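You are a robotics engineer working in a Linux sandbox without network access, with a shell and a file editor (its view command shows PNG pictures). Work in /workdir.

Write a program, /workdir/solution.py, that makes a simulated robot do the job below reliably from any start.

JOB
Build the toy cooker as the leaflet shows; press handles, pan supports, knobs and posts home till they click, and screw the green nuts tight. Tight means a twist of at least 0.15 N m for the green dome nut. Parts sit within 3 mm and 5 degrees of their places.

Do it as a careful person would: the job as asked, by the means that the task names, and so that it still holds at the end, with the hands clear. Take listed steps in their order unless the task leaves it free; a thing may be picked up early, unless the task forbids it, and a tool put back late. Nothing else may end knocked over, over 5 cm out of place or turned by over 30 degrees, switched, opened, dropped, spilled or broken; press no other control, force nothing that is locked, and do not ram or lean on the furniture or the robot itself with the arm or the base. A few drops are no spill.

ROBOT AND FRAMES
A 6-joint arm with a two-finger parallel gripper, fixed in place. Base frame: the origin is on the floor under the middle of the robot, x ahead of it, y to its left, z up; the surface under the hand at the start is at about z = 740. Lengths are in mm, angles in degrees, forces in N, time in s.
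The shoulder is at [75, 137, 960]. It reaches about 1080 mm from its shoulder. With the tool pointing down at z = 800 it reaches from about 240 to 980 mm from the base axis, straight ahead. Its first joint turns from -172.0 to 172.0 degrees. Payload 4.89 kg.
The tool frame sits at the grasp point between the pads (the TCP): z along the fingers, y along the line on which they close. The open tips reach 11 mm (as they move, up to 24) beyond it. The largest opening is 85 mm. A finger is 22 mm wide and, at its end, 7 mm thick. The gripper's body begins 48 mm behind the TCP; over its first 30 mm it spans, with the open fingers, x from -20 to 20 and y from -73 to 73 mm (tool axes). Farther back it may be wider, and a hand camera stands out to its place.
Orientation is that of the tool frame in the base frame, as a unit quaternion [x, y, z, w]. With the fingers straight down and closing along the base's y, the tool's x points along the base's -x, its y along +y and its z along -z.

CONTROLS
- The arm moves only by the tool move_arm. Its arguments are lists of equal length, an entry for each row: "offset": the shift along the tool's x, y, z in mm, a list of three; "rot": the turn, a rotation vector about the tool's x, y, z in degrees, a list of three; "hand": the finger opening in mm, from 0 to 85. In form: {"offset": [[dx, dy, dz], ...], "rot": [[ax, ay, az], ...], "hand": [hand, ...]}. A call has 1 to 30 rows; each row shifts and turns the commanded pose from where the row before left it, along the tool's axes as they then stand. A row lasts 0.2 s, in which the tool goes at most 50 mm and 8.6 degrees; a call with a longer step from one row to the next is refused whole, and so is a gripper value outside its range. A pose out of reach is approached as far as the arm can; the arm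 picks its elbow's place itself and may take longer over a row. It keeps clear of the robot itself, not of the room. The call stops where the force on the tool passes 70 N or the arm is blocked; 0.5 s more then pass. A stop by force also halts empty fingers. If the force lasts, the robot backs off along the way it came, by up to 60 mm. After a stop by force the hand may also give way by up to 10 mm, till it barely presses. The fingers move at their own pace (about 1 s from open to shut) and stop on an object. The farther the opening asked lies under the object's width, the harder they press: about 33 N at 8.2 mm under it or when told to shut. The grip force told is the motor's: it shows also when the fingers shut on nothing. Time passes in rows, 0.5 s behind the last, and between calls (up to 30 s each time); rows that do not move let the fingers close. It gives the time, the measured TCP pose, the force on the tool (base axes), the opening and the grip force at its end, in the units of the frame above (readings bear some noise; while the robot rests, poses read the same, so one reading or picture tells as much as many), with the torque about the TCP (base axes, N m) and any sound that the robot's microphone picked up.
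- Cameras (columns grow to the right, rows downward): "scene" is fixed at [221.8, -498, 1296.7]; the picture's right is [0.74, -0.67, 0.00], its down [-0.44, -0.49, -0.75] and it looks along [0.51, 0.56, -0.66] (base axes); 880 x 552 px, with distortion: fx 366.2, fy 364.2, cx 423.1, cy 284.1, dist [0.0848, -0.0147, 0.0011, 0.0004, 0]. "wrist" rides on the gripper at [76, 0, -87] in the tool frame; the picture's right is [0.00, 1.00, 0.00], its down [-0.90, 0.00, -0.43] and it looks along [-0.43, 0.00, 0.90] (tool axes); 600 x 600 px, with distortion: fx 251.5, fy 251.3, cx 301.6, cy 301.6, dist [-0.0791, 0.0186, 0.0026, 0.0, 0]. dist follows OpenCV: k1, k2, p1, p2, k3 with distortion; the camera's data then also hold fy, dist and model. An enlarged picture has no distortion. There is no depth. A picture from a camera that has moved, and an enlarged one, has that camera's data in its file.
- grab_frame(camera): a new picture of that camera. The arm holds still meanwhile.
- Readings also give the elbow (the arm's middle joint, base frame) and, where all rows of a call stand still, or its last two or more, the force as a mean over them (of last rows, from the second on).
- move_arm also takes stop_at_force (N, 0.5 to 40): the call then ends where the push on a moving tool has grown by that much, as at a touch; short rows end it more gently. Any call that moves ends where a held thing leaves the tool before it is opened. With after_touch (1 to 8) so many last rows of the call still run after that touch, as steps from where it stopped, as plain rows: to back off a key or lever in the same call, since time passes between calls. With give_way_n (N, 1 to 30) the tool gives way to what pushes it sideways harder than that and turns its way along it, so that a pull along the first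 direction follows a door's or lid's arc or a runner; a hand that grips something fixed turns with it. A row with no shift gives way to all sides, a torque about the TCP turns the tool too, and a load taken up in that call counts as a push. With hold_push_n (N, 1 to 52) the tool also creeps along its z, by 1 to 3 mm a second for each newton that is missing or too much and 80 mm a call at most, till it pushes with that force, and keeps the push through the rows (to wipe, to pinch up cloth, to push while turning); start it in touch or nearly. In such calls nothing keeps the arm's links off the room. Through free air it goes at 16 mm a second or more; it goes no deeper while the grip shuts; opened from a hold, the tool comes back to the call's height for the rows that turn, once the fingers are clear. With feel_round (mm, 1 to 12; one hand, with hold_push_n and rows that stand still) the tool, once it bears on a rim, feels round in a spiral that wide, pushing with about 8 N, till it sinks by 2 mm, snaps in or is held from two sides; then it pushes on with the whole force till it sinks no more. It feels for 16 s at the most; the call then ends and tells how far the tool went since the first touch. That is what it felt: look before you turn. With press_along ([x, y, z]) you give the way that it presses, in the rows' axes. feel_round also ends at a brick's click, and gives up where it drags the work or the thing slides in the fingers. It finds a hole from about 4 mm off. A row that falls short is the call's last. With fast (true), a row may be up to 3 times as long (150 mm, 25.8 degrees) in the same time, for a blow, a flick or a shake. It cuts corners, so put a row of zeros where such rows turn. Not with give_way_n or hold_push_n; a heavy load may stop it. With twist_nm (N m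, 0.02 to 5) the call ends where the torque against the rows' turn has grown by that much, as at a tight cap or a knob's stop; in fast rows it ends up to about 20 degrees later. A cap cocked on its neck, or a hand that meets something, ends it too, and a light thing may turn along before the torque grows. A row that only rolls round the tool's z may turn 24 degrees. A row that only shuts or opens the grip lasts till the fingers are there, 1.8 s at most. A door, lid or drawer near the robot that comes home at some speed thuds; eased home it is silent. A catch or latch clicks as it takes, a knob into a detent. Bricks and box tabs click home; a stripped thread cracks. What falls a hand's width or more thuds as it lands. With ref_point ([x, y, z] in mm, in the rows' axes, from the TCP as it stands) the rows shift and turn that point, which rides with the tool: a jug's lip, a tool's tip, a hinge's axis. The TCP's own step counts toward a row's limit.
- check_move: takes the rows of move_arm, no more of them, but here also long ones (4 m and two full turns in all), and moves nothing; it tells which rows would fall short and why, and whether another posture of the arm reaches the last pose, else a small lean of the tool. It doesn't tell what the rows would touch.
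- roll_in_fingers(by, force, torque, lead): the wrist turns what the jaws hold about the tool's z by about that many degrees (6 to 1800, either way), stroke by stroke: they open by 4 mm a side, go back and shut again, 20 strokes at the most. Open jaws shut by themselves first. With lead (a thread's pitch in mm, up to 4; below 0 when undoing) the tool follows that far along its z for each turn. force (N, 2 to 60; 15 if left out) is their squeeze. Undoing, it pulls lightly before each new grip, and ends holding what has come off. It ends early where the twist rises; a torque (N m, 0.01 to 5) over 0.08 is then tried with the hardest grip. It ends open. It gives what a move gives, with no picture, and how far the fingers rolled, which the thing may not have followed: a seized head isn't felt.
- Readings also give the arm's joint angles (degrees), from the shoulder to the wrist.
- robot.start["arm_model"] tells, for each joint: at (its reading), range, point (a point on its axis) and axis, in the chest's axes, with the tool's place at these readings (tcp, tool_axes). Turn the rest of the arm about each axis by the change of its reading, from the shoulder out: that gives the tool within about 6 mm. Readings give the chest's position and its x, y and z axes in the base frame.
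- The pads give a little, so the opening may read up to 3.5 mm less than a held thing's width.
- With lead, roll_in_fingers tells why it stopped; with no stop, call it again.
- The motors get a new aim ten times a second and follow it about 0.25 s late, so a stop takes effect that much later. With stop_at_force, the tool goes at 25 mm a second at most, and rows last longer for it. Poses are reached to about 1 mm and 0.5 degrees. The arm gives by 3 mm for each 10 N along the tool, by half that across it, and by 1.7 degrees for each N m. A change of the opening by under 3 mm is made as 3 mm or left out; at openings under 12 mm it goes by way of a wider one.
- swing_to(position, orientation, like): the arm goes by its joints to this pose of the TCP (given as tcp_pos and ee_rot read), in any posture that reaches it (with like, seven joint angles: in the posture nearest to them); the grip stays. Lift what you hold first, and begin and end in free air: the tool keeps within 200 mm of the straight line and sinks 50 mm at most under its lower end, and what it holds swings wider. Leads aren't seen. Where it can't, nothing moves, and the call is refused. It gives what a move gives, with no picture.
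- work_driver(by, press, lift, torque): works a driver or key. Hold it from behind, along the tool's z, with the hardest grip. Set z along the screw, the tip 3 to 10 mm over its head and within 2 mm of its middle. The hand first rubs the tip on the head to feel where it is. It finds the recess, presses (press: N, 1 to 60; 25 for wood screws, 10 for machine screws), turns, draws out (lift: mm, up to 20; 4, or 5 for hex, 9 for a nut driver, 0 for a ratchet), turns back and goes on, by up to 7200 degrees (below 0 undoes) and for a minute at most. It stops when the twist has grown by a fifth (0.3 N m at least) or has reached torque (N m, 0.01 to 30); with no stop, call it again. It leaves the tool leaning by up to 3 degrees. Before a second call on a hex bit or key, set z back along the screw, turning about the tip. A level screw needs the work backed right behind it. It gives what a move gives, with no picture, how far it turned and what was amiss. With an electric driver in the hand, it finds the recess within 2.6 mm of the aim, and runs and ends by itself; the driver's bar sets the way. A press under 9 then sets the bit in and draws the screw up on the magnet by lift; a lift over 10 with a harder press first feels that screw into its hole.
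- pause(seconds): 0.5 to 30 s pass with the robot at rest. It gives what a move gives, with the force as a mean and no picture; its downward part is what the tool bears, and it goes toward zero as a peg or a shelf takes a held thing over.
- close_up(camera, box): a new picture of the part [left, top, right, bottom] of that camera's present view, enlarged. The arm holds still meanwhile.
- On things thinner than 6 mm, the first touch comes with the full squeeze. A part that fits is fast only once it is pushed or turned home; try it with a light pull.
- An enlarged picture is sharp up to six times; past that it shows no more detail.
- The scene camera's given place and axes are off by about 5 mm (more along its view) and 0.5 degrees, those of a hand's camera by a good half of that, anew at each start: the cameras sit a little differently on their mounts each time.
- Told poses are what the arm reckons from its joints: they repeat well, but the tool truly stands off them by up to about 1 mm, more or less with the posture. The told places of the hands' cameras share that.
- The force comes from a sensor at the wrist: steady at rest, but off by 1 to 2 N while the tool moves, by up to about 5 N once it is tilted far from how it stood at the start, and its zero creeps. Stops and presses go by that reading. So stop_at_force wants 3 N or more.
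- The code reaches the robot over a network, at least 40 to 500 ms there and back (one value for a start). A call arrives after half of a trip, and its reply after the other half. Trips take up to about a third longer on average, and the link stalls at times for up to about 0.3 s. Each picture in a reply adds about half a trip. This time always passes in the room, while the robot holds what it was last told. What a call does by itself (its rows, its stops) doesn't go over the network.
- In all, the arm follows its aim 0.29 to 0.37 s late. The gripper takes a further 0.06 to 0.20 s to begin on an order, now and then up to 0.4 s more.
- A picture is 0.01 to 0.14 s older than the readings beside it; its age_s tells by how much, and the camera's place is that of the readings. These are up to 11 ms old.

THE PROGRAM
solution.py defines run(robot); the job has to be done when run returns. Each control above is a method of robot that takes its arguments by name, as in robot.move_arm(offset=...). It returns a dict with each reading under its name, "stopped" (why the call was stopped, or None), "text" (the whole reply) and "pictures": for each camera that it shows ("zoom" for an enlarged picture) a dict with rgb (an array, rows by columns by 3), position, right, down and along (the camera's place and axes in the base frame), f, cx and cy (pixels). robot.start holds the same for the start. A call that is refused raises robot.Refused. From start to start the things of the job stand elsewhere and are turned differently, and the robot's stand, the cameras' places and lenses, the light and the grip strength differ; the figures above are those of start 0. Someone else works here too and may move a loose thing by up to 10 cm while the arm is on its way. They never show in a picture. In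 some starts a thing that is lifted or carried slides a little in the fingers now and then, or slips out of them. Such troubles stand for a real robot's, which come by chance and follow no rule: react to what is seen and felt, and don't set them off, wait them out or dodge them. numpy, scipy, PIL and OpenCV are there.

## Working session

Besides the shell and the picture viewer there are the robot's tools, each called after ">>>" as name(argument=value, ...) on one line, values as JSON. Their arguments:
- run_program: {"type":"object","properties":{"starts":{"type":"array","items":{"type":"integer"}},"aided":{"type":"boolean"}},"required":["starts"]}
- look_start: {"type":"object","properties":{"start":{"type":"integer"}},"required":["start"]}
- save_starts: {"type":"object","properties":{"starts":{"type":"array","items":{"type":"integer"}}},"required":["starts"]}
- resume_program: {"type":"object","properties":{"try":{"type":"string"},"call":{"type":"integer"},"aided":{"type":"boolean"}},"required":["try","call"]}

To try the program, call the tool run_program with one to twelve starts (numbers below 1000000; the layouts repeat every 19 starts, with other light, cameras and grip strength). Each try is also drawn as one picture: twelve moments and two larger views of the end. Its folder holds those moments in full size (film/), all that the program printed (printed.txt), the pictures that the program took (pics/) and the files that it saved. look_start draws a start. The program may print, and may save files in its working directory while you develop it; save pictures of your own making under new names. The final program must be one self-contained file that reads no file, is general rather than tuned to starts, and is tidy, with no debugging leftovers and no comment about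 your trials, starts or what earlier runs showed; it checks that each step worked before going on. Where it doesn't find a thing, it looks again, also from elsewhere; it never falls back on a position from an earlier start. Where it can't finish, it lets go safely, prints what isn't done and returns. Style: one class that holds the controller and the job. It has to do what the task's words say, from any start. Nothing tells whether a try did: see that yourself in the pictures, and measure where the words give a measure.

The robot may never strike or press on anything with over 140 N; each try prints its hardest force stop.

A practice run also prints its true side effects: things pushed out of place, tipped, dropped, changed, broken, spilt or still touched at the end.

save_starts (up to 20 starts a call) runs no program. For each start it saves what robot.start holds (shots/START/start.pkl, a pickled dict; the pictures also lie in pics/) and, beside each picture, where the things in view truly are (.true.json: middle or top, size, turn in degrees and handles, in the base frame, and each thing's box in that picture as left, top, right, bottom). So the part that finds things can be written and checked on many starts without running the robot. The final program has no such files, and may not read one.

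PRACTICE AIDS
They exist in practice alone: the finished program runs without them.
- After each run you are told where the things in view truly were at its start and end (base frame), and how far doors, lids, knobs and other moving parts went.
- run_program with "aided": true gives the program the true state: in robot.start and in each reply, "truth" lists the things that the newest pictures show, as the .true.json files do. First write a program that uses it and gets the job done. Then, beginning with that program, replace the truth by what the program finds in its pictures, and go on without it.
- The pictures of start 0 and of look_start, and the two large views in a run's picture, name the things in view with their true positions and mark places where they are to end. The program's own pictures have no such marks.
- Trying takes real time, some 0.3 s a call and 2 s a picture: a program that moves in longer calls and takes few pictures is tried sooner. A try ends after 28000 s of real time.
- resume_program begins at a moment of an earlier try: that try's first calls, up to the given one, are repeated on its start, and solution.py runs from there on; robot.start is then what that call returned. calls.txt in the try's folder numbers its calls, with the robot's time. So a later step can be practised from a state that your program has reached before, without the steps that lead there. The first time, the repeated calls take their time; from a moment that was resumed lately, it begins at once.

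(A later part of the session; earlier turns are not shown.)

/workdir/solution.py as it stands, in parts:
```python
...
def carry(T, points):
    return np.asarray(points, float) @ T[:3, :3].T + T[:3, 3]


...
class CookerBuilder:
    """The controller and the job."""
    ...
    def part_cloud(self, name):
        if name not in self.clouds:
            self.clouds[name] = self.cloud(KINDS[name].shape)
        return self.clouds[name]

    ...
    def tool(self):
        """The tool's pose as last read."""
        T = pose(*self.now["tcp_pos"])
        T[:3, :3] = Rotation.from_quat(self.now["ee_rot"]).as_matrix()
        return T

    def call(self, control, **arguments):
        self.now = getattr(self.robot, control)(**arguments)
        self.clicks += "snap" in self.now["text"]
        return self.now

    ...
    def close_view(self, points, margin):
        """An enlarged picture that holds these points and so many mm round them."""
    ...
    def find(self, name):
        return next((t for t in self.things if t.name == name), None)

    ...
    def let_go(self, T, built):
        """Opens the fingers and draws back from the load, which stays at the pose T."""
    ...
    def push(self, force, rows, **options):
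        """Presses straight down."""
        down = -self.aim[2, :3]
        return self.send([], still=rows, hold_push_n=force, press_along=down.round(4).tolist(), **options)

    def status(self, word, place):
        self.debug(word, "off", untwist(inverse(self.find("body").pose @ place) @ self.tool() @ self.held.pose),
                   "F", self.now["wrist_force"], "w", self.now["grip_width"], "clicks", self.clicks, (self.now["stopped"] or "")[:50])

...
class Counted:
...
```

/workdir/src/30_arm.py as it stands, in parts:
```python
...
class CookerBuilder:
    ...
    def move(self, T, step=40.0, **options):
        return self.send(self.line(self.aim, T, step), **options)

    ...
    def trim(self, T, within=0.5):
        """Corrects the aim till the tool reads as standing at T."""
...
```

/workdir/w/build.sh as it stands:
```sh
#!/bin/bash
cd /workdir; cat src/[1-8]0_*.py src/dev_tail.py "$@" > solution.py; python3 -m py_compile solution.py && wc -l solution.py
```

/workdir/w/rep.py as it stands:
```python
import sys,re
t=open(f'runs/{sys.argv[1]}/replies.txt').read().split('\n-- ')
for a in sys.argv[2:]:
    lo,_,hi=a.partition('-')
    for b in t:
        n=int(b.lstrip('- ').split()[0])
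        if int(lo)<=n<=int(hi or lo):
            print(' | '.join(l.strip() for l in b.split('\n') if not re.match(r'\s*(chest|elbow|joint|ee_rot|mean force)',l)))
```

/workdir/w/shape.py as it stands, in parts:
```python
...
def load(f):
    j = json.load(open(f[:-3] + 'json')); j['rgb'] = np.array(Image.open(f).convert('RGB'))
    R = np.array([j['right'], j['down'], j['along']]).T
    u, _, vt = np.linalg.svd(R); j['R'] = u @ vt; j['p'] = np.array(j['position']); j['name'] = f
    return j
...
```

```bash
cd /workdir && ls runs/013_start3 | head -40; grep -n "=====" runs/013_start3/log.txt | tail -6; awk '/===== 12 panel/,0' runs/013_start3/log.txt | cut -c1-420
```

```text
calls.txt
film
film.png
log.txt
pics
printed.txt
rec.pkl
replies.txt
solution.py
state_101.pkl
state_119.pkl
state_136.pkl
state_155.pkl
state_177.pkl
state_195.pkl
state_213.pkl
state_231.pkl
state_24.pkl
state_257.pkl
state_278.pkl
state_298.pkl
state_328.pkl
state_342.pkl
state_350.pkl
state_364.pkl
state_371.pkl
state_43.pkl
state_75.pkl
130:[231 455] ===== 10 post
142:[257 509] ===== 11 post
153:[278 564] ===== 12 panel
163:[298 605] ===== 13 rail
178:[328 662] ===== 14 nut
195:[350 818] ===== 15 nut
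[278 564] ===== 12 panel
[280 568] look panel [-0.89  1.08  0.    0.    0.    0.05] share 1.00
[284 577] grip panel lean 0 off [0.04 0.   0.  ] width 4.8 force 40.6 [-0.7, -0.4, -0.4]
[285 579] lifted 4.8 None [0.1, -0.2, -1.1]
[287 584] load panel [ 0.01  0.54 -0.    0.1   0.02 -0.38] share 0.83
[288 584] body [ 0.43 -0.13  0.04  0.    0.   -0.18] share 0.83
[292 591] above off [-0.22  0.03 93.37  0.23  0.18  0.31] F [-0.3, -0.3, -0.5] w 4.8 clicks 8 
[293 597] down off [ 0.32  0.47 -0.26  0.21 -0.31  0.15] F [0.0, 0.0, 0.5] w 4.8 clicks 8 stopped in row 27: the force on the tool changed b
[294 599] pressed off [ 0.32  0.33 -0.26  0.05 -0.3   0.15] F [-1.8, -0.4, 8.8] w 4.8 clicks 8 
[295 600] eased off [ 0.32  0.47 -0.26  0.21 -0.31  0.15] F [-0.4, -0.4, 0.7] w 4.8 clicks 8 
[298 605] ===== 13 rail
[300 610] look rail [-0.43  2.17  0.    0.    0.    0.21] share 1.00
[304 618] grip rail lean 0 off [-0.62 -0.    0.32] width 34.0 force 39.8 [-0.9, 0.2, 0.3]
[305 621] lifted 34.0 None [0.0, 0.0, -1.4]
[307 623] load rail [-0.32  0.72  0.35  0.   -0.54 -0.06] share 1.00
[309 626] laid 0.15603369907944398 stopped in row 9: the force on the tool changed by as much as was asked; the commanded pose now lies on the row's line, as far along as the tool got [-0.3, -0.5, -0.1]
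[313 633] look rail [-0.7  -1.12  0.    0.    0.   -0.05] share 0.98
[317 641] grip rail lean 0 off [0.02 0.   0.12] width 34.0 force 38.1 [-0.1, -0.8, 0.1]
[318 644] lifted 34.0 None [-0.2, -0.6, -1.7]
[320 649] load rail [ 0.52  0.37  0.07 -0.    0.11 -0.09] share 0.95
[321 649] body [ 0.04  0.1  -0.03  0.    0.   -0.07] share 0.77
[322 651] above off [-0.09 -0.21 22.45  0.16  0.1   0.24] F [-0.5, -0.1, -0.3] w 34.0 clicks 8 
[323 654] down off [ 0.08 -0.45 -0.12  0.07 -0.3   0.24] F [-1.2, -0.5, 4.6] w 34.0 clicks 8 
[324 656] pressed off [ 0.02 -0.34 -0.17  0.08 -0.14  0.24] F [-1.9, 0.2, 8.0] w 34.0 clicks 8 
[325 658] eased off [ 0.01 -0.44 -0.17  0.08 -0.14  0.24] F [-1.2, -0.3, 2.3] w 34.0 clicks 8 
[328 662] ===== 14 nut
[330 667] look nut [1.77 0.26 0.   0.   0.   0.  ] share 0.97
[335 676] grip nut lean 0 off [0.4  0.   0.42] width 25.2 force 35.6 [-0.6, -0.1, -0.6]
[336 679] lifted 25.2 None [-0.4, -0.1, -0.9]
[338 685] load nut [-0.57  0.86  0.27  0.13  0.3  -0.08] share 0.81
[339 685] body [-0.74  0.17  0.1   0.    0.    0.03] share 0.95
[341 689] above off [-0.39  0.17 12.49 -0.29  0.06 -0.03] F [-0.3, -0.1, -0.5] w 25.2 clicks 8 
[342 690] down off [ 0.93  0.43  5.19 -0.21 -0.02 -0.03] F [-0.5, 0.4, -0.4] w 25.2 clicks 8 stopped in row 4: the force on the tool changed by
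[343 692] nut on off [ 0.73  0.44  5.19 -0.22 -0.18 -0.03] F [0.7, 2.3, 3.2] w 25.2 clicks 8 
[344 722] rolled off [ 0.08  1.48  4.7   0.1  -0.51 -0.14] F [-0.4, -0.9, -0.7] w 38.4 clicks 8 
[344 722] .58, -0.52] | wrist_torque: [0.15, -0.09, 0.02] | grip_width: 38.4 | gripper_force: 0.1 | joint angles: [-3.8, 36.4, 0.0, 72.6, 109.6, 89.3, -6.2] | elbow: [312.1, -10.0, 1301.9] | chest position: [-0.0, 0.2, 959.9] | chest axes: [[1.0, 0.0, 0.0], [0.0, 1.0, 0.0], [0.0, 0.0, 1.0]] | fingers rolled: 360.0 | strokes: 4
[345 752] rolled off [ 0.69  0.7   4.32  0.58 -1.01 -0.14] F [-0.4, -0.4, -0.7] w 38.4 clicks 8 
[345 752] .41, -0.63] | wrist_torque: [0.07, -0.06, 0.03] | grip_width: 38.4 | gripper_force: 0.0 | joint angles: [-4.0, 36.6, 0.0, 72.5, 109.5, 88.7, -6.4] | elbow: [313.1, -11.0, 1300.9] | chest position: [-0.0, 0.2, 959.9] | chest axes: [[1.0, 0.0, 0.0], [0.0, 1.0, 0.0], [0.0, 0.0, 1.0]] | fingers rolled: 360.0 | strokes: 4
[346 782] rolled off [ 0.48  1.13  3.84  1.46 -1.44 -0.48] F [0.2, -0.2, -0.1] w 38.4 clicks 8 
[346 782] -0.12, -0.01] | wrist_torque: [0.03, 0.0, 0.02] | grip_width: 38.4 | gripper_force: 0.1 | joint angles: [-4.3, 36.6, 0.0, 72.4, 109.0, 87.8, -6.4] | elbow: [313.0, -11.9, 1301.0] | chest position: [-0.0, 0.2, 959.9] | chest axes: [[1.0, 0.0, 0.0], [0.0, 1.0, 0.0], [0.0, 0.0, 1.0]] | fingers rolled: 360.0 | strokes: 4
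[347 813] rolled off [ 0.38  1.61  2.89  2.25 -2.27 -0.24] F [-0.6, -0.3, -0.5] w 38.4 clicks 8 
[347 813] .27, -0.43] | wrist_torque: [0.03, -0.11, 0.02] | grip_width: 38.4 | gripper_force: 0.1 | joint angles: [-4.7, 36.6, 0.0, 72.6, 109.1, 86.7, -7.0] | elbow: [312.9, -13.9, 1300.9] | chest position: [-0.0, 0.2, 959.9] | chest axes: [[1.0, 0.0, 0.0], [0.0, 1.0, 0.0], [0.0, 0.0, 1.0]] | fingers rolled: 360.0 | strokes: 4
[350 818] ===== 15 nut
[352 822] look nut [ 2.55 -0.51  0.    0.    0.    0.  ] share 1.00
[356 831] grip nut lean 0 off [-0.83 -0.    0.32] width 25.5 force 34.8 [0.0, -0.5, -0.2]
[357 833] lifted 25.5 None [-0.3, -0.5, -0.8]
[359 837] load nut [-0.66  0.7   1.12 -0.25 -0.85  0.08] share 0.97
[360 837] body [-0.   -1.51  0.11  0.    0.   -0.03] share 0.98
[363 842] above off [-0.24 -0.24 12.2  -0.2  -0.03 -0.21] F [0.2, -0.9, -0.3] w 25.5 clicks 8 
[364 844] down off [ 0.3   0.17  4.61 -0.15 -0.28 -0.21] F [-0.5, -0.5, -0.4] w 25.5 clicks 8 stopped in row 4: the force on the tool changed by
[365 846] nut on off [ 0.3   0.27  4.61 -0.15 -0.28 -0.21] F [-1.2, -0.3, 3.3] w 25.5 clicks 8 
[366 876] rolled off [1.06 0.32 4.   0.23 0.21 0.37] F [-0.2, -0.4, -0.2] w 38.8 clicks 8 
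[366 876] 47, -0.12] | wrist_torque: [0.06, -0.04, 0.02] | grip_width: 38.8 | gripper_force: 0.1 | joint angles: [-23.3, 41.1, 0.0, 64.3, 104.3, 90.2, 3.7] | elbow: [319.1, -104.0, 1279.9] | chest position: [-0.0, 0.2, 959.9] | chest axes: [[1.0, 0.0, 0.0], [0.0, 1.0, 0.0], [0.0, 0.0, 1.0]] | fingers rolled: 360.0 | strokes: 4
[367 906] rolled off [ 1.67 -0.19  2.69 -0.15  0.55  0.51] F [-0.4, -0.3, -0.5] w 38.4 clicks 8 
[367 906] .4, -0.48] | wrist_torque: [0.04, -0.06, 0.03] | grip_width: 38.4 | gripper_force: 0.0 | joint angles: [-23.1, 41.4, 0.0, 63.9, 104.0, 90.6, 3.7] | elbow: [321.0, -103.9, 1279.0] | chest position: [-0.0, 0.2, 959.9] | chest axes: [[1.0, 0.0, 0.0], [0.0, 1.0, 0.0], [0.0, 0.0, 1.0]] | fingers rolled: 360.0 | strokes: 4
[368 937] rolled off [ 1.06 -0.21  1.28 -0.79  1.22 -0.09] F [0.2, 0.3, 0.0] w 38.4 clicks 8 
[368 937] 42, -0.31] | wrist_torque: [-0.05, 0.04, 0.03] | grip_width: 38.4 | gripper_force: 0.0 | joint angles: [-22.8, 41.7, 0.0, 63.5, 103.6, 91.5, 4.5] | elbow: [323.0, -103.1, 1278.1] | chest position: [-0.0, 0.2, 959.9] | chest axes: [[1.0, 0.0, 0.0], [0.0, 1.0, 0.0], [0.0, 0.0, 1.0]] | fingers rolled: 360.0 | strokes: 4
[369 968] rolled off [ 0.5   0.1  -0.01 -1.04  1.18  0.49] F [-0.5, -0.7, -0.2] w 38.4 clicks 8 
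[369 968] .9, -0.23] | wrist_torque: [0.09, -0.06, 0.02] | grip_width: 38.4 | gripper_force: 0.2 | joint angles: [-22.7, 41.6, 0.0, 63.8, 103.9, 91.7, 4.2] | elbow: [323.0, -103.1, 1278.1] | chest position: [-0.0, 0.2, 959.9] | chest axes: [[1.0, 0.0, 0.0], [0.0, 1.0, 0.0], [0.0, 0.0, 1.0]] | fingers rolled: 360.0 | strokes: 4
```

```bash
cd /workdir && for s in 3 8 9 13 2; do echo "## $s"; grep -E "rolled off|nut on|down off" runs/013_start$s/log.txt | tail -12 | cut -c1-130;  done; python3 w/rep.py 013_start3 347 369; cat runs/013_start3/printed.txt; tail -12 runs/013_start3/calls.txt | cut -c1-250
```

```text
## 3
[342 690] down off [ 0.93  0.43  5.19 -0.21 -0.02 -0.03] F [-0.5, 0.4, -0.4] w 25.2 clicks 8 stopped in row 4: the force on the to
[343 692] nut on off [ 0.73  0.44  5.19 -0.22 -0.18 -0.03] F [0.7, 2.3, 3.2] w 25.2 clicks 8 
[344 722] rolled off [ 0.08  1.48  4.7   0.1  -0.51 -0.14] F [-0.4, -0.9, -0.7] w 38.4 clicks 8 
[345 752] rolled off [ 0.69  0.7   4.32  0.58 -1.01 -0.14] F [-0.4, -0.4, -0.7] w 38.4 clicks 8 
[346 782] rolled off [ 0.48  1.13  3.84  1.46 -1.44 -0.48] F [0.2, -0.2, -0.1] w 38.4 clicks 8 
[347 813] rolled off [ 0.38  1.61  2.89  2.25 -2.27 -0.24] F [-0.6, -0.3, -0.5] w 38.4 clicks 8 
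[364 844] down off [ 0.3   0.17  4.61 -0.15 -0.28 -0.21] F [-0.5, -0.5, -0.4] w 25.5 clicks 8 stopped in row 4: the force on the t
[365 846] nut on off [ 0.3   0.27  4.61 -0.15 -0.28 -0.21] F [-1.2, -0.3, 3.3] w 25.5 clicks 8 
[366 876] rolled off [1.06 0.32 4.   0.23 0.21 0.37] F [-0.2, -0.4, -0.2] w 38.8 clicks 8 
[367 906] rolled off [ 1.67 -0.19  2.69 -0.15  0.55  0.51] F [-0.4, -0.3, -0.5] w 38.4 clicks 8 
[368 937] rolled off [ 1.06 -0.21  1.28 -0.79  1.22 -0.09] F [0.2, 0.3, 0.0] w 38.4 clicks 8 
[369 968] rolled off [ 0.5   0.1  -0.01 -1.04  1.18  0.49] F [-0.5, -0.7, -0.2] w 38.4 clicks 8 
## 8
[357 756] down off [ 0.28 -0.39  4.67 -0.13 -0.48 -0.01] F [-0.2, 0.8, 0.6] w 25.1 clicks 8 stopped in row 4: the force on the too
[358 758] nut on off [ 0.22 -0.36  4.66 -0.06 -0.34  0.1 ] F [1.4, 2.4, 4.0] w 25.1 clicks 8 
[359 788] rolled off [ 0.22 -1.06  4.26 -0.03 -0.08  0.33] F [-0.3, 0.6, 0.2] w 38.4 clicks 8 
[360 818] rolled off [ 0.34 -1.12  3.87 -0.17 -0.37  0.56] F [-0.2, 0.3, 0.3] w 38.4 clicks 8 
[361 849] rolled off [ 0.14 -0.75  3.27  0.24 -1.2   0.22] F [-0.2, 0.5, 0.2] w 38.4 clicks 8 
[362 879] rolled off [ 0.39 -1.21  2.78  0.5  -1.96  0.92] F [0.1, 0.4, 0.1] w 38.4 clicks 8 
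[394 946] down off [ 0.88 -0.25  5.52 -0.31 -0.11 -0.31] F [0.0, 1.0, 1.1] w 25.1 clicks 8 stopped in row 4: the force on the tool
[395 948] nut on off [ 0.74 -0.12  5.42 -0.14 -0.26  0.16] F [1.9, 2.1, 3.5] w 25.1 clicks 8 
[396 978] rolled off [0.74 0.41 4.32 0.48 0.11 0.16] F [-0.2, 0.4, 0.0] w 38.4 clicks 8 
[397 1009] rolled off [ 0.43  0.46  3.42  0.59 -0.29  0.03] F [-0.4, 0.1, -0.1] w 38.4 clicks 8 
[398 1039] rolled off [ 1.03  0.16  2.52  1.01 -0.5   0.61] F [-0.4, 0.3, 0.0] w 38.4 clicks 8 
[399 1070] rolled off [ 0.95  0.31  2.03  1.65 -0.3   0.73] F [-0.2, 0.7, 0.1] w 38.4 clicks 8 
## 9
[346 677] down off [ 0.72 -0.12  5.32 -0.05  0.23 -0.02] F [-1.0, 0.2, -0.1] w 26.0 clicks 8 stopped in row 4: the force on the to
[347 679] nut on off [ 0.82 -0.06  5.32 -0.11  0.13 -0.02] F [-1.1, -0.3, 3.2] w 26.0 clicks 8 
[348 708] rolled off [ 0.27  0.39  5.22 -0.11  0.13  0.32] F [-0.7, -0.1, -0.4] w 38.8 clicks 8 
[349 738] rolled off [-0.06  0.24  4.22  0.    0.33  0.55] F [-0.3, -1.3, -0.5] w 38.8 clicks 8 
[350 769] rolled off [0.44 0.15 3.01 0.04 0.84 0.32] F [-0.4, -0.9, -1.2] w 38.8 clicks 8 
[351 800] rolled off [-0.09  0.16  2.51 -0.08  1.31  0.44] F [-0.5, -0.4, -1.0] w 38.8 clicks 8 
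[368 831] down off [ 0.48 -0.71  4.58  0.01 -0.2  -0.06] F [0.3, -0.9, -0.1] w 25.2 clicks 8 stopped in row 5: the force on the to
[369 833] nut on off [ 0.55 -0.79  4.48  0.01 -0.2  -0.06] F [-0.4, -0.8, 3.7] w 25.2 clicks 8 
[370 862] rolled off [ 0.34 -0.47  3.7  -0.91 -0.32  0.29] F [-0.3, -0.8, -0.7] w 38.4 clicks 8 
[371 893] rolled off [ 0.68 -0.92  2.61 -0.98 -0.8   0.29] F [-0.5, -0.4, -1.0] w 38.4 clicks 8 
[372 924] rolled off [ 0.1  -0.48  1.31 -1.25 -0.44  0.05] F [-0.7, -0.1, -1.0] w 38.4 clicks 8 
[373 954] rolled off [-0.05 -0.3   0.53 -1.69 -1.19  0.17] F [0.0, -1.0, -1.2] w 38.4 clicks 8 
## 13
[361 662] down off [ 0.44 -0.64  5.31  0.14  0.24  0.32] F [-1.5, -0.1, -0.4] w 25.2 clicks 8 stopped in row 4: the force on the t
[362 664] nut on off [ 0.41 -0.47  5.31 -0.11  0.16  0.32] F [0.5, -1.2, 3.6] w 25.2 clicks 8 
[363 694] rolled off [ 0.73 -0.79  4.32 -0.43  0.   -0.15] F [-1.5, -0.6, -1.0] w 38.5 clicks 8 
[364 722] rolled off [ 0.48 -0.17  4.02 -0.51 -0.07 -0.15] F [-0.8, 0.2, -0.5] w 38.5 clicks 8 
[365 752] rolled off [ 0.71 -1.07  3.33 -0.6  -0.48 -0.04] F [-2.6, 0.2, -0.5] w 38.5 clicks 8 
[366 781] rolled off [ 0.22 -0.22  3.05 -0.78 -0.96 -0.15] F [-1.6, 0.0, -0.4] w 38.5 clicks 8 
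[386 816] down off [ 0.76 -0.05  6.06  0.32  0.13 -0.09] F [-1.2, 0.8, 0.0] w 25.6 clicks 8 stopped in row 4: the force on the too
[387 817] nut on off [ 0.84 -0.12  6.06  0.15 -0.03  0.02] F [-1.4, 1.8, 5.2] w 25.6 clicks 8 
[388 846] rolled off [ 0.7  -0.24  5.26 -0.01 -0.03 -0.34] F [-0.8, 0.3, 0.4] w 38.5 clicks 8 
[389 876] rolled off [ 0.63  0.09  4.67 -0.01 -0.19 -0.34] F [-1.2, 0.1, -0.4] w 38.5 clicks 8 
[390 905] rolled off [ 0.58  0.11  3.47 -0.1  -0.27 -0.34] F [-1.7, -0.3, 0.5] w 38.5 clicks 8 
[391 935] rolled off [ 0.27  0.38  3.27  0.23 -0.44 -0.45] F [-1.3, 0.2, -0.2] w 38.5 clicks 8 
## 2
[331 638] down off [0.39 0.12 5.86 0.03 0.02 0.2 ] F [1.1, 0.6, 2.1] w 25.2 clicks 8 stopped in row 4: the force on the tool chang
[332 640] nut on off [ 0.4   0.11  5.86 -0.14 -0.14  0.2 ] F [-0.2, 0.8, 4.1] w 25.2 clicks 8 
[333 670] rolled off [ 0.55 -0.39  4.96 -0.13 -0.3   0.08] F [1.1, 0.4, 0.0] w 38.4 clicks 8 
[334 701] rolled off [ 0.02 -0.1   4.16  0.03 -0.79 -0.14] F [1.4, 0.4, 1.4] w 38.4 clicks 8 
[335 732] rolled off [ 0.34 -0.06  3.77  0.68 -1.44  0.2 ] F [1.1, 1.7, 0.8] w 38.4 clicks 8 
[336 762] rolled off [-0.01  0.56  3.38  1.08 -2.17 -0.02] F [0.9, 1.0, 1.2] w 38.4 clicks 8 
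[352 793] down off [ 0.52 -0.55  5.3  -0.3  -0.12  0.04] F [0.9, 1.0, 1.2] w 25.2 clicks 8 stopped in row 5: the force on the tool
[353 795] nut on off [ 0.61 -0.58  5.3  -0.3  -0.12  0.04] F [0.0, 1.2, 5.3] w 25.2 clicks 8 
[354 825] rolled off [ 0.35 -0.34  4.3  -0.07  0.28  0.51] F [0.7, 0.9, 0.9] w 38.4 clicks 8 
[355 855] rolled off [ 0.02 -0.38  3.41 -0.74  0.26  0.51] F [1.1, 1.0, 0.5] w 38.4 clicks 8 
[356 886] rolled off [ 0.75 -0.62  3.01 -0.85  0.99  0.85] F [1.0, 1.4, 0.8] w 38.4 clicks 8 
[357 917] rolled off [ 0.52 -0.86  2.24 -1.61  1.96  0.49] F [1.3, 1.4, 0.5] w 38.4 clicks 8 
347 roll_in_fingers {'by': 360, 'force': 15, 'torque': 0.22, 'lead': 2.0} | time: 812.9 | tcp_pos: [792.8, 87.7, 930.6] | wrist_force: [-0.6, -0.3, -0.5] | wrist_torque: [0.03, -0.11, 0.02] | grip_width: 38.4 | gripper_force: 0.1 | fingers rolled: 360.0 | strokes: 4
369 roll_in_fingers {'by': 360, 'force': 15, 'torque': 0.22, 'lead': 2.0} | time: 968.5 | tcp_pos: [804.1, -174.4, 928.7] | wrist_force: [-0.5, -0.7, -0.2] | wrist_torque: [0.09, -0.06, 0.02] | grip_width: 38.4 | gripper_force: 0.2 | fingers rolled: 360.0 | strokes: 4
362 841.1 s move_arm
363 842.5 s move_arm
364 844.1 s move_arm
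365 845.9 s move_arm
366 875.9 s roll_in_fingers
367 906.3 s roll_in_fingers
368 936.6 s roll_in_fingers
369 968.5 s roll_in_fingers
370 970.1 s move_arm
371 972.4 s move_arm
372 976.2 s move_arm
373 976.4 s grab_frame
```

```bash
cd /workdir && ls runs/013_start3/film runs/013_start3/pics | head -30; ls shots/3 shots/3/pics; python3 - <<'E'
import json
for t in json.load(open('/workdir/shots/3/pics/000_scene.true.json')): print(t)
E
```

```text
runs/013_start3/film:
00_0s.png
01_30s.png
02_85s.png
03_113s.png
04_169s.png
05_214s.png
06_300s.png
07_371s.png
08_519s.png
09_649s.png
10_876s.png
11_977s.png

runs/013_start3/pics:
000_scene.json
000_scene.png
000_wrist.json
000_wrist.png
002_wrist.json
002_wrist.png
005_wrist.json
005_wrist.png
007_wrist.json
007_wrist.png
010_wrist.json
010_wrist.png
012_wrist.json
012_wrist.png
015_wrist.json
shots/3:
pics
start.pkl

shots/3/pics:
000_scene.json
000_scene.png
000_scene.true.json
000_wrist.json
000_wrist.png
000_wrist.true.json
time_s
things
```

```bash
cd /workdir && cat > w/resume.py <<'E'
# python3 w/resume.py RUN N runner.py : builds solution.py that resumes with the state saved at call N
import sys,pickle,base64,zlib,subprocess
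run,n,runner=sys.argv[1:4]
raw=open(f'runs/{run}/state_{n}.pkl','rb').read()
st=pickle.load(open('shots/0/start.pkl','rb'))
import json
lens=json.load(open(f'runs/{run}/pics/000_wrist.json')) if __import__('os').path.exists(f'runs/{run}/pics/000_wrist.json') else st['pictures']['wrist']
lens={k:lens[k] for k in ('f','cx','cy','dist')}
open('w/_res.py','w').write(f'''
def restore(robot):
    b = CookerBuilder.__new__(CookerBuilder)
    b.__dict__.update(pickle.loads(zlib.decompress(base64.b64decode({base64.b64encode(zlib.compress(raw))!r}))))
    b.robot = Counted(robot, {n}); b.now = robot.start; b.clouds = {{}}
    b.lens = dict({lens!r}, rgb=np.zeros((600, 600, 3)))
    return b
''')
subprocess.run(['w/build.sh','w/_res.py',runner])
E
cat > src/dev_nut.py <<'E'
def run(robot):
    b = restore(robot); place = b.place
    b.push(4, 4); b.status("nut on", place)
    T0 = b.tool()
    for k in range(3):
        b.call("roll_in_fingers", by=1800, force=15, torque=0.22, lead=1.0)
        b.status("rolled", place)
        print(b.now["text"], {k: v for k, v in b.now.items() if k not in ('text',)})
        b.aim = b.tool()
        if b.now["stopped"] or b.now.get("fingers rolled", 0) < 1700: break
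    t = b.let_go(b.find("body").pose @ place, True)
    view = b.close_view(carry(t.pose, b.part_cloud(t.name)), 8)
    b.record("built", view, t.name, t.pose, t.pose)
E
python3 w/resume.py 013_start3 342 src/dev_nut.py; sed -n '340,344p' runs/013_start3/calls.txt; head -3 runs/013_start3/calls.txt
```

```text
1280 solution.py
340 687.3 s move_arm
341 688.7 s move_arm
342 690.2 s move_arm
343 692.0 s move_arm
344 721.8 s roll_in_fingers
1 3.8 s move_arm
2 4.0 s grab_frame
3 7.5 s move_arm
```

>>> resume_program(try="013_start3", call=342)

```text
start 3: the program ran to its end; ended at 762 s after 5 calls; force stops 0; side effects: none; picture: runs/014_start3/film.png
truly, at the start (base frame, mm): toy cooker body middle [722.0, -45.0, 779.0], turned -87.0 degrees; toy sink middle [882.0, 4.0, 756.0], turned -112.0 degrees; toy spout middle [551.0, -92.0, 748.0], turned 62.0 degrees; toy hob ring middle [767.0, 359.0, 745.0], turned -82.0 degrees; toy hob ring middle [923.0, 283.0, 745.0], turned -160.0 degrees; tiled back panel middle [731.0, -248.0, 788.0], turned 4.0 degrees; blue top rail middle [687.0, 160.0, 745.0], turned 7.0 degrees; red tap handle middle [531.0, -318.0, 749.0], turned 127.0 degrees; blue tap handle middle [675.0, 383.0, 749.0], turned 147.0 degrees; toy pan support middle [765.0, -497.0, 746.0], turned 162.0 degrees; toy cooker knob middle [657.0, 267.0, 749.0], turned 101.0 degrees; grooved post middle [734.0, -298.0, 807.0], turned -86.0 degrees; green dome nut middle [748.0, -389.0, 752.0], turned -58.0 degrees; toy pan support middle [564.0, -437.0, 746.0], turned 32.0 degrees; toy cooker knob middle [876.0, 178.0, 749.0], turned 151.0 degrees; grooved post middle [645.0, -304.0, 807.0], turned -86.0 degrees
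truly, at the end (base frame, mm): toy cooker body middle [721.0, -46.0, 779.0], turned -88.0 degrees; toy sink middle [683.0, 37.0, 798.0], turned 92.0 degrees; toy spout middle [727.0, 40.0, 822.0], turned -87.0 degrees; toy hob ring middle [734.0, -78.0, 805.0], turned -110.0 degrees; toy hob ring middle [738.0, -153.0, 805.0], turned 128.0 degrees; tiled back panel middle [799.0, -42.0, 844.0], turned -88.0 degrees; blue top rail middle [799.0, -43.0, 895.0], turned -88.0 degrees; red tap handle middle [741.0, 83.0, 809.0], turned -141.0 degrees; blue tap handle middle [744.0, -3.0, 809.0], turned 91.0 degrees; toy pan support middle [734.0, -78.0, 817.0], turned -177.0 degrees; toy cooker knob middle [660.0, -81.0, 809.0], turned 54.0 degrees; grooved post middle [804.0, -174.0, 846.0], turned -88.0 degrees; green dome nut middle [793.0, 90.0, 916.0], turned 7.0 degrees; toy pan support middle [737.0, -153.0, 817.0], turned 2.0 degrees; toy cooker knob middle [663.0, -156.0, 809.0], turned 124.0 degrees; grooved post middle [793.0, 90.0, 846.0], turned -87.0 degrees
time: 758.0
tcp_pos: [792.9, 89.1, 930.3]
ee_rot: [0.981, 0.193, 0.005, 0.009]
wrist_force: [-0.4, -0.2, -0.3]
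mean force: [-0.41, -0.24, -0.31]
wrist_torque: [0.02, -0.07, 0.04]
grip_width: 38.4
gripper_force: 0.1
joint angles: [-3.2, 36.7, 0.0, 72.7, 110.1, 90.8, 154.5]
elbow: [314.0, -7.0, 1301.1]
chest position: [-0.0, 0.2, 959.9]
chest axes: [[1.0, 0.0, 0.0], [0.0, 1.0, 0.0], [0.0, 0.0, 1.0]]
fingers rolled: 1060.0
strokes: 7 {'stopped': None, 'time': 758.0, 'tcp_pos': [792.9, 89.1, 930.3], 'ee_rot': [0.981, 0.193, 0.005, 0.009], 'wrist_force': [-0.4, -0.2, -0.3], 'mean force': [-0.41, -0.24, -0.31], 'wrist_torque': [0.02, -0.07, 0.04], 'grip_width': 38.4, 'gripper_force': 0.1, 'joint angles': [-3.2, 36.7, 0.0, 72.7, 110.1, 90.8, 154.5], 'elbow': [314.0, -7.0, 1301.1], 'chest position': [-0.0, 0.2, 959.9], 'chest axes': [[1.0, 0.0, 0.0], [0.0, 1.0, 0.0], [0.0, 0.0, 1.0]], 'fingers rolled': 1060.0, 'strokes': 7, 'pictures': {}}
```

```bash
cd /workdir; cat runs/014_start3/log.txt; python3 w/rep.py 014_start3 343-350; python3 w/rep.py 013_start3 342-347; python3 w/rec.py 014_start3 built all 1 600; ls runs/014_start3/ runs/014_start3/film
```

```text
[343 692] nut on off [ 0.72  0.3   5.19 -0.22 -0.18 -0.03] F [0.7, 2.3, 3.2] w 25.2 clicks 8 
[344 758] rolled off [  -0.98   -0.31    2.51   -0.05   -1.7  -160.28] F [-0.4, -0.2, -0.3] w 38.4 clicks 8 
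-- 343 move_arm {'offset': [0.0, 0.0, 0.0], 'rot': 5, 'hand': 16.0, 'hold_push_n': 4, 'press_along': [0.008, 0.0002, 1.0]} | time: 692.0 | tcp_pos: [793.8, 88.6, 933.0] | wrist_force: [0.7, 2.3, 3.2] | wrist_torque: [0.08, -0.14, 0.03] | grip_width: 25.2 | gripper_force: 35.9
344 roll_in_fingers {'by': 1800, 'force': 15, 'torque': 0.22, 'lead': 1.0} | time: 758.0 | tcp_pos: [792.9, 89.1, 930.3] | wrist_force: [-0.4, -0.2, -0.3] | wrist_torque: [0.02, -0.07, 0.04] | grip_width: 38.4 | gripper_force: 0.1 | fingers rolled: 1060.0 | strokes: 7
345 move_arm {'offset': [0.0, 0.0, 0.0], 'rot': 4, 'hand': 40.0} | time: 759.6 | tcp_pos: [792.9, 89.1, 930.3] | wrist_force: [-0.2, -0.1, -0.2] | wrist_torque: [0.02, -0.04, 0.04] | grip_width: 41.1 | gripper_force: 0.1
346 move_arm {'offset': [0.1, 0.3, -55.0], 'rot': 7, 'hand': 40.0} | time: 761.8 | tcp_pos: [792.9, 89.8, 985.4] | wrist_force: [-0.1, -0.5, -0.6] | wrist_torque: [0.04, -0.03, 0.02] | grip_width: 41.1 | gripper_force: 0.1
347 close_up {'camera': 'wrist', 'box': [249, 248, 349, 348]} | 5.95 times; it has an f, cx and cy of its own | 
342 move_arm {'offset': [0.1, -0.0, 15.5], 'rot': 6, 'hand': 16.0, 'stop_at_force': 6} | time: 690.2 | tcp_pos: [793.9, 88.9, 933.0] | wrist_force: [-0.5, 0.4, -0.4] | wrist_torque: [0.01, -0.13, 0.03] | grip_width: 25.2 | gripper_force: 36.2 | stopped in row 4: the force on the tool changed by as much as was asked; the commanded pose now lies on the row's line, as far along as the tool got
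343 move_arm {'offset': [0.0, 0.0, 0.0], 'rot': 5, 'hand': 16.0, 'hold_push_n': 4, 'press_along': [0.008, 0.0002, 1.0]} | time: 692.0 | tcp_pos: [793.7, 88.7, 933.0] | wrist_force: [0.7, 2.3, 3.2] | wrist_torque: [0.08, -0.14, 0.03] | grip_width: 25.2 | gripper_force: 36.3
344 roll_in_fingers {'by': 360, 'force': 15, 'torque': 0.22, 'lead': 2.0} | time: 721.8 | tcp_pos: [792.5, 88.7, 932.5] | wrist_force: [-0.4, -0.9, -0.7] | wrist_torque: [0.15, -0.09, 0.02] | grip_width: 38.4 | gripper_force: 0.1 | fingers rolled: 360.0 | strokes: 4
345 roll_in_fingers {'by': 360, 'force': 15, 'torque': 0.22, 'lead': 2.0} | time: 751.9 | tcp_pos: [793.5, 88.3, 932.1] | wrist_force: [-0.4, -0.4, -0.7] | wrist_torque: [0.07, -0.06, 0.03] | grip_width: 38.4 | gripper_force: 0.0 | fingers rolled: 360.0 | strokes: 4
346 roll_in_fingers {'by': 360, 'force': 15, 'torque': 0.22, 'lead': 2.0} | time: 782.5 | tcp_pos: [793.2, 88.0, 931.6] | wrist_force: [0.2, -0.2, -0.1] | wrist_torque: [0.03, 0.0, 0.02] | grip_width: 38.4 | gripper_force: 0.1 | fingers rolled: 360.0 | strokes: 4
347 roll_in_fingers {'by': 360, 'force': 15, 'torque': 0.22, 'lead': 2.0} | time: 812.9 | tcp_pos: [792.8, 87.7, 930.6] | wrist_force: [-0.6, -0.3, -0.5] | wrist_torque: [0.03, -0.11, 0.02] | grip_width: 38.4 | gripper_force: 0.1 | fingers rolled: 360.0 | strokes: 4
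runs/014_start3/:
calls.txt
film
film.png
log.txt
pics
printed.txt
rec.pkl
replies.txt
solution.py

runs/014_start3/film:
00_0s.png
01_30s.png
02_80s.png
03_105s.png
04_142s.png
05_182s.png
06_242s.png
07_300s.png
08_371s.png
09_464s.png
10_615s.png
11_762s.png
```

View /workdir/w/a.png

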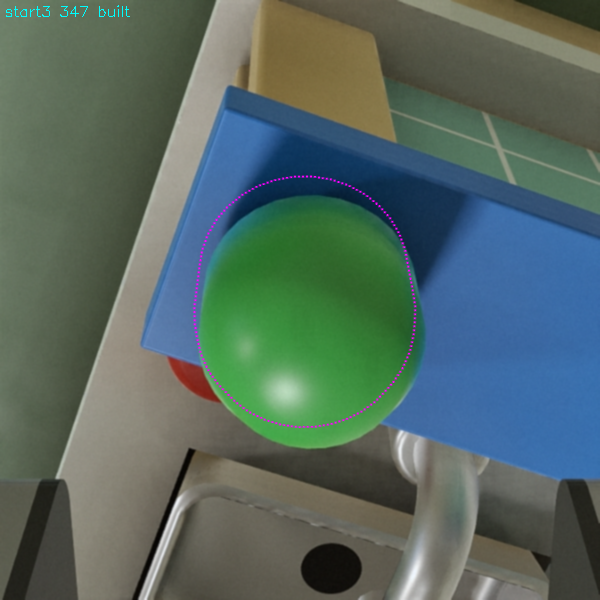

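```bash
cd /workdir && cat > src/dev_nut.py <<'E'
def run(robot):
    b = restore(robot); place = b.place
    b.push(4, 4); b.status("nut on", place)
    T0 = b.tool()
    for k in range(6):
        r = b.call("roll_in_fingers", by=1800, force=20, torque=0.25, lead=1.0)
        b.status("rolled", place)
        print({k: v for k, v in r.items() if k in ('stopped', 'time', 'tcp_pos', 'wrist_torque', 'grip_width')}, r["text"].split('chest axes')[1].split('\n')[1:])
        b.aim = b.tool()
        if r["stopped"] or len(r["text"].split('chest axes')[1].split('\n')) > 3: break
        b.opening = 40.0
        T = T0.copy(); T[2, 3] = b.aim[2, 3]
        b.move(T); b.trim(T)
    t = b.let_go(b.find("body").pose @ place, True)
    view = b.close_view(carry(t.pose, b.part_cloud(t.name)), 8)
    b.record("built", view, t.name, t.pose, t.pose)
E
python3 w/resume.py 013_start3 342 src/dev_nut.py
```

```text
1283 solution.py
```

>>> resume_program(try="013_start3", call=342)

```text
start 3: the program ran to its end; ended at 859 s after 12 calls; force stops 0; side effects: none; picture: runs/015_start3/film.png
truly, at the start (base frame, mm): toy cooker body middle [722.0, -45.0, 779.0], turned -87.0 degrees; toy sink middle [882.0, 4.0, 756.0], turned -112.0 degrees; toy spout middle [551.0, -92.0, 748.0], turned 62.0 degrees; toy hob ring middle [767.0, 359.0, 745.0], turned -82.0 degrees; toy hob ring middle [923.0, 283.0, 745.0], turned -160.0 degrees; tiled back panel middle [731.0, -248.0, 788.0], turned 4.0 degrees; blue top rail middle [687.0, 160.0, 745.0], turned 7.0 degrees; red tap handle middle [531.0, -318.0, 749.0], turned 127.0 degrees; blue tap handle middle [675.0, 383.0, 749.0], turned 147.0 degrees; toy pan support middle [765.0, -497.0, 746.0],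 turned 162.0 degrees; toy cooker knob middle [657.0, 267.0, 749.0], turned 101.0 degrees; grooved post middle [734.0, -298.0, 807.0], turned -86.0 degrees; green dome nut middle [748.0, -389.0, 752.0], turned -58.0 degrees; toy pan support middle [564.0, -437.0, 746.0], turned 32.0 degrees; toy cooker knob middle [876.0, 178.0, 749.0], turned 151.0 degrees; grooved post middle [645.0, -304.0, 807.0], turned -86.0 degrees
truly, at the end (base frame, mm): toy cooker body middle [721.0, -46.0, 779.0], turned -88.0 degrees; toy sink middle [683.0, 37.0, 798.0], turned 92.0 degrees; toy spout middle [727.0, 40.0, 822.0], turned -87.0 degrees; toy hob ring middle [734.0, -78.0, 805.0], turned -110.0 degrees; toy hob ring middle [738.0, -153.0, 805.0], turned 128.0 degrees; tiled back panel middle [799.0, -42.0, 844.0], turned -88.0 degrees; blue top rail middle [799.0, -42.0, 895.0], turned -88.0 degrees; red tap handle middle [741.0, 83.0, 809.0], turned -141.0 degrees; blue tap handle middle [744.0, -2.0, 809.0], turned 91.0 degrees; toy pan support middle [734.0, -78.0, 817.0], turned -177.0 degrees; toy cooker knob middle [660.0, -81.0, 809.0], turned 54.0 degrees; grooved post middle [804.0, -174.0, 846.0], turned -88.0 degrees; green dome nut middle [793.0, 90.0, 913.0], turned -26.0 degrees; toy pan support middle [737.0, -153.0, 817.0], turned 2.0 degrees; toy cooker knob middle [663.0, -156.0, 809.0], turned 124.0 degrees; grooved post middle [793.0, 90.0, 846.0], turned -87.0 degrees
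{'stopped': None, 'time': 758.0, 'tcp_pos': [792.9, 89.1, 930.3], 'wrist_torque': [0.02, -0.07, 0.04], 'grip_width': 38.4} ['fingers rolled: 1060.0', 'strokes: 7']
{'stopped': None, 'time': 831.8, 'tcp_pos': [793.1, 89.5, 929.1], 'wrist_torque': [0.09, -0.1, 0.03], 'grip_width': 38.8} ['fingers rolled: 1060.0', 'strokes: 7']
{'stopped': 'the twist at the wrist rose to the torque asked for', 'time': 853.9, 'tcp_pos': [793.8, 89.1, 929.1], 'wrist_torque': [0.07, -0.01, 0.03], 'grip_width': 38.4} ['fingers rolled: 38.0', 'strokes: 2', 'stopped: the twist at the wrist rose to the torque asked for']
```

```bash
cd /workdir; awk '/===== 10 post/,/===== 14/' runs/013_start2/log.txt | cut -c1-170; echo; tail -8 runs/013_start0/log.txt | cut -c1-200; echo; tail -8 runs/013_start16/log.txt | cut -c1-200; echo; grep -n -B3 -A3 "SETBACK" runs/013_start13/log.txt | cut -c1-200
```

```text
[214 396] ===== 10 post
[216 399] look post [-0.34  0.82  0.    0.    0.   -0.54] share 0.66
[220 408] grip post lean 0 off [-0.47 -0.   -0.19] width 20.1 force 36.4 [0.3, 0.8, 0.3]
[221 410] lifted 20.1 None [0.8, 0.6, 0.1]
[224 423] load post [ 0.01 -0.14  0.4  -0.04 -0.47  0.01] share 0.62
[225 423] body [-0.83 -0.62  0.1   0.    0.   -0.03] share 1.00
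[226 426] above off [ 0.15  0.54 18.02  0.13 -0.02  0.05] F [0.8, 1.0, -0.2] w 20.1 clicks 6 
[227 427] down off [-0.35  0.24 12.22  0.13 -0.02  0.05] F [0.1, 0.8, 0.0] w 20.1 clicks 6 stopped in row 4: the force on the tool changed by
[228 445] felt off [-1.32  0.43 -2.18 -0.52 -0.18  0.21] F [-5.4, 1.1, 9.0] w 20.1 clicks 6 
[229 447] pressed off [-1.36  0.51 -2.27 -0.6   0.06  0.53] F [-5.9, 2.0, 13.7] w 20.1 clicks 6 
[230 449] eased off [-1.33  0.54 -2.08 -0.44 -0.1   0.53] F [-3.1, 0.8, 3.0] w 20.1 clicks 6 
[237 462] top press 20 -1.6148379830650583 [-3.5, 0.3, 20.0] 1
[239 465] ===== 11 post
[242 478] look post [-0.36  1.04  0.    0.    0.   -0.66] share 0.61
[247 488] grip post lean 0 off [-0.04  0.    0.01] width 20.1 force 38.1 [1.3, 0.8, 1.2]
[248 490] lifted 20.1 None [0.5, 0.7, -0.2]
[250 493] load post [-0.05 -0.14 -0.11 -0.28 -0.42  0.12] share 0.61
[251 493] body [-0.03  0.65 -0.35  0.    0.   -0.02] share 0.97
[254 498] above off [-0.34  0.01 18.18  0.21  0.09 -0.05] F [0.6, 0.7, 0.3] w 20.1 clicks 7 
[255 500] down off [-0.85 -0.1   0.58  0.13  0.17 -0.05] F [0.8, 0.7, 0.6] w 20.1 clicks 7 stopped in row 8: the force on the tool changed by
[256 502] pressed off [-1.16 -0.92  0.28  0.04  0.25  0.11] F [0.1, 1.5, 12.9] w 20.1 clicks 7 
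[257 504] eased off [-0.65 -0.4   0.48  0.13  0.17  0.03] F [1.0, 0.7, 0.4] w 20.1 clicks 7 
[264 517] top press 20 -1.6605085083377844 [-1.0, 2.0, 19.9] 1
[266 520] ===== 12 panel
[268 524] look panel [-0.06 -0.71  0.    0.    0.   -0.56] share 1.00
[272 532] grip panel lean 0 off [-0.23 -0.   -0.44] width 4.8 force 40.1 [0.3, 1.1, 0.7]
[273 534] lifted 4.8 None [0.6, 1.0, -0.7]
[275 539] load panel [-0.73 -0.03  0.08 -0.01 -0.11  0.04] share 0.83
[276 539] body [ 0.09 -0.72  0.18  0.    0.    0.04] share 0.81
[281 547] above off [ 0.18  0.4  93.33  0.09 -0.03 -0.01] F [0.5, 0.7, -0.1] w 4.8 clicks 8 
[282 548] down off [ 1.35  0.08 85.07  0.25  0.13 -0.17] F [0.6, -0.9, -1.7] w 4.8 clicks 8 stopped in row 5: the force on the tool changed by
[283 550] pressed off [ 1.49  1.06 81.08  0.33  0.38 -0.01] F [-0.4, -5.4, 5.5] w 4.8 clicks 8 
[284 552] eased off [ 1.78  0.84 81.73  0.25 -0.03 -0.01] F [0.2, -4.0, 2.4] w 4.8 clicks 8 
[287 556] ===== 13 rail
[289 560] look rail [-0.69  1.25  0.    0.    0.   -0.36] share 1.00
[294 570] grip rail lean 0 off [-0.45  0.   -0.01] width 34.0 force 38.6 [0.8, 0.4, 0.6]
[295 572] lifted 34.0 None [0.7, 0.4, -0.6]
[297 574] load rail [-0.2  -0.29  0.27 -0.   -0.34 -0.07] share 1.00
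[299 578] laid 0.22860096100851024 stopped in row 9: the force on the tool changed by as much as was asked; the commanded pose now lies on the row's line, as far along as
[303 584] look rail [-0.49 -0.16  0.    0.    0.    0.17] share 0.98
[307 592] grip rail lean 0 off [-0.05  0.   -0.21] width 34.0 force 37.9 [1.1, 0.7, 0.6]
[308 594] lifted 34.0 None [0.8, 0.5, -0.1]
[310 599] load rail [ 0.8  -0.34  0.63 -0.   -0.    0.06] share 0.94
[311 599] body [-0.14 -0.   -0.    0.    0.   -0.01] share 0.72
[312 601] above off [ 0.4   0.1  23.07  0.16  0.01 -0.02] F [0.0, 0.8, 0.4] w 34.0 clicks 8 
[313 603] down off [-0.34  0.16 -0.1   0.08  0.09 -0.02] F [-1.2, -0.7, 4.6] w 34.0 clicks 8 
[314 605] pressed off [-0.34  0.16 -0.1   0.08  0.09 -0.02] F [-0.6, 1.3, 7.3] w 34.0 clicks 8 
[315 607] eased off [-0.34  0.26 -0.1   0.08  0.09 -0.02] F [0.6, 1.1, 0.5] w 34.0 clicks 8 
[318 611] ===== 14 nut

[192 387] eased off [-0.13  0.11 -0.41 -0.19 -0.2  -0.09] F [-1.4, 1.3, 2.3] w 30.0 clicks 5 
[195 391] ===== 9 knob
[197 396] look knob [-0.04  0.66  0.    0.    0.    0.  ] share 0.84
[201 404] grip knob lean 0 off [-0.77  0.    1.28] width 28.8 force 27.9 [-0.1, 1.3, 1.0]
[202 406] lifted 28.8 None [-0.1, 0.3, -1.0]
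[204 411] load knob [ 1.74  0.74 -1.43  0.01 -0.65  0.06] share 1.00
[205 411] body [-0.06 -0.2  -0.03  0.    0.   -0.03] share 0.33
[205 411] SETBACK the body is not where it was

[37 81] down off [ 0.8  -0.47  0.38 -0.24 -0.09  0.23] F [0.2, 0.0, 0.3] w 57.6 clicks 0 stopped in row 8: the force on the tool changed by
[38 83] pressed off [ 1.38 -0.4   0.18 -0.04 -0.34  0.23] F [-0.1, -0.4, 6.8] w 57.6 clicks 0 
[39 85] eased off [ 1.28 -0.47  0.28 -0.14 -0.22  0.23] F [-0.5, -0.1, 2.7] w 57.6 clicks 0 
[42 89] ===== 1 spout
[44 95] look spout [ 1.71 -0.96  0.    0.   -0.   -6.6 ] share 0.63
[48 103] grip spout lean 28 off [ 0.35 -0.    0.29] width 18.7 force 37.1 [1.2, 1.0, 2.8]
[49 105] lifted 18.7 None [0.6, -0.4, -0.7]
[49 105] SETBACK a pose is out of reach

154-[297 551] eased off [-0.71 -0.21 -1.14  0.15  0.35 -0.21] F [0.8, -1.2, 1.6] w 20.2 clicks 8 
155-[300 555] ===== 12 panel
156-[302 559] look panel [0. 0. 0. 0. 0. 0.] share 0.00
157:[302 559] SETBACK the panel is not where it was
158-[302 559] TROUBLE moved panel tool at [ 586.9 -365.6  882.4] in body frame [-120.41  173.39   81.89]
159-[309 571] look panel [-0.65  0.61  0.    0.    0.   -0.12] share 0.92
160-[313 579] grip panel lean 0 off [0.18 0.   0.34] width 4.7 force 32.8 [-2.3, 0.0, -0.4]
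```

```bash
cd /workdir && python3 w/rec.py 013_start2,013_start0,013_start13 all 275,276,287,205,302 4 450; cp w/a.png w/b.png; ls runs/013_start2/pics | tail -30 | tr '\n' ' '
```

```text
317_wrist.json 317_wrist.png 329_zoom.json 329_zoom.png 331_zoom.json 331_zoom.png 339_zoom.json 339_zoom.png 346_zoom.json 346_zoom.png 353_wrist.json 353_wrist.png 354_wrist.json 354_wrist.png 361_zoom.json 361_zoom.png 364_zoom.json 364_zoom.png 371_zoom.json 371_zoom.png 372_wrist.json 372_wrist.png 387_zoom.json 387_zoom.png 394_zoom.json 394_zoom.png 395_wrist.json 395_wrist.png 410_wrist.json 410_wrist.png 
```

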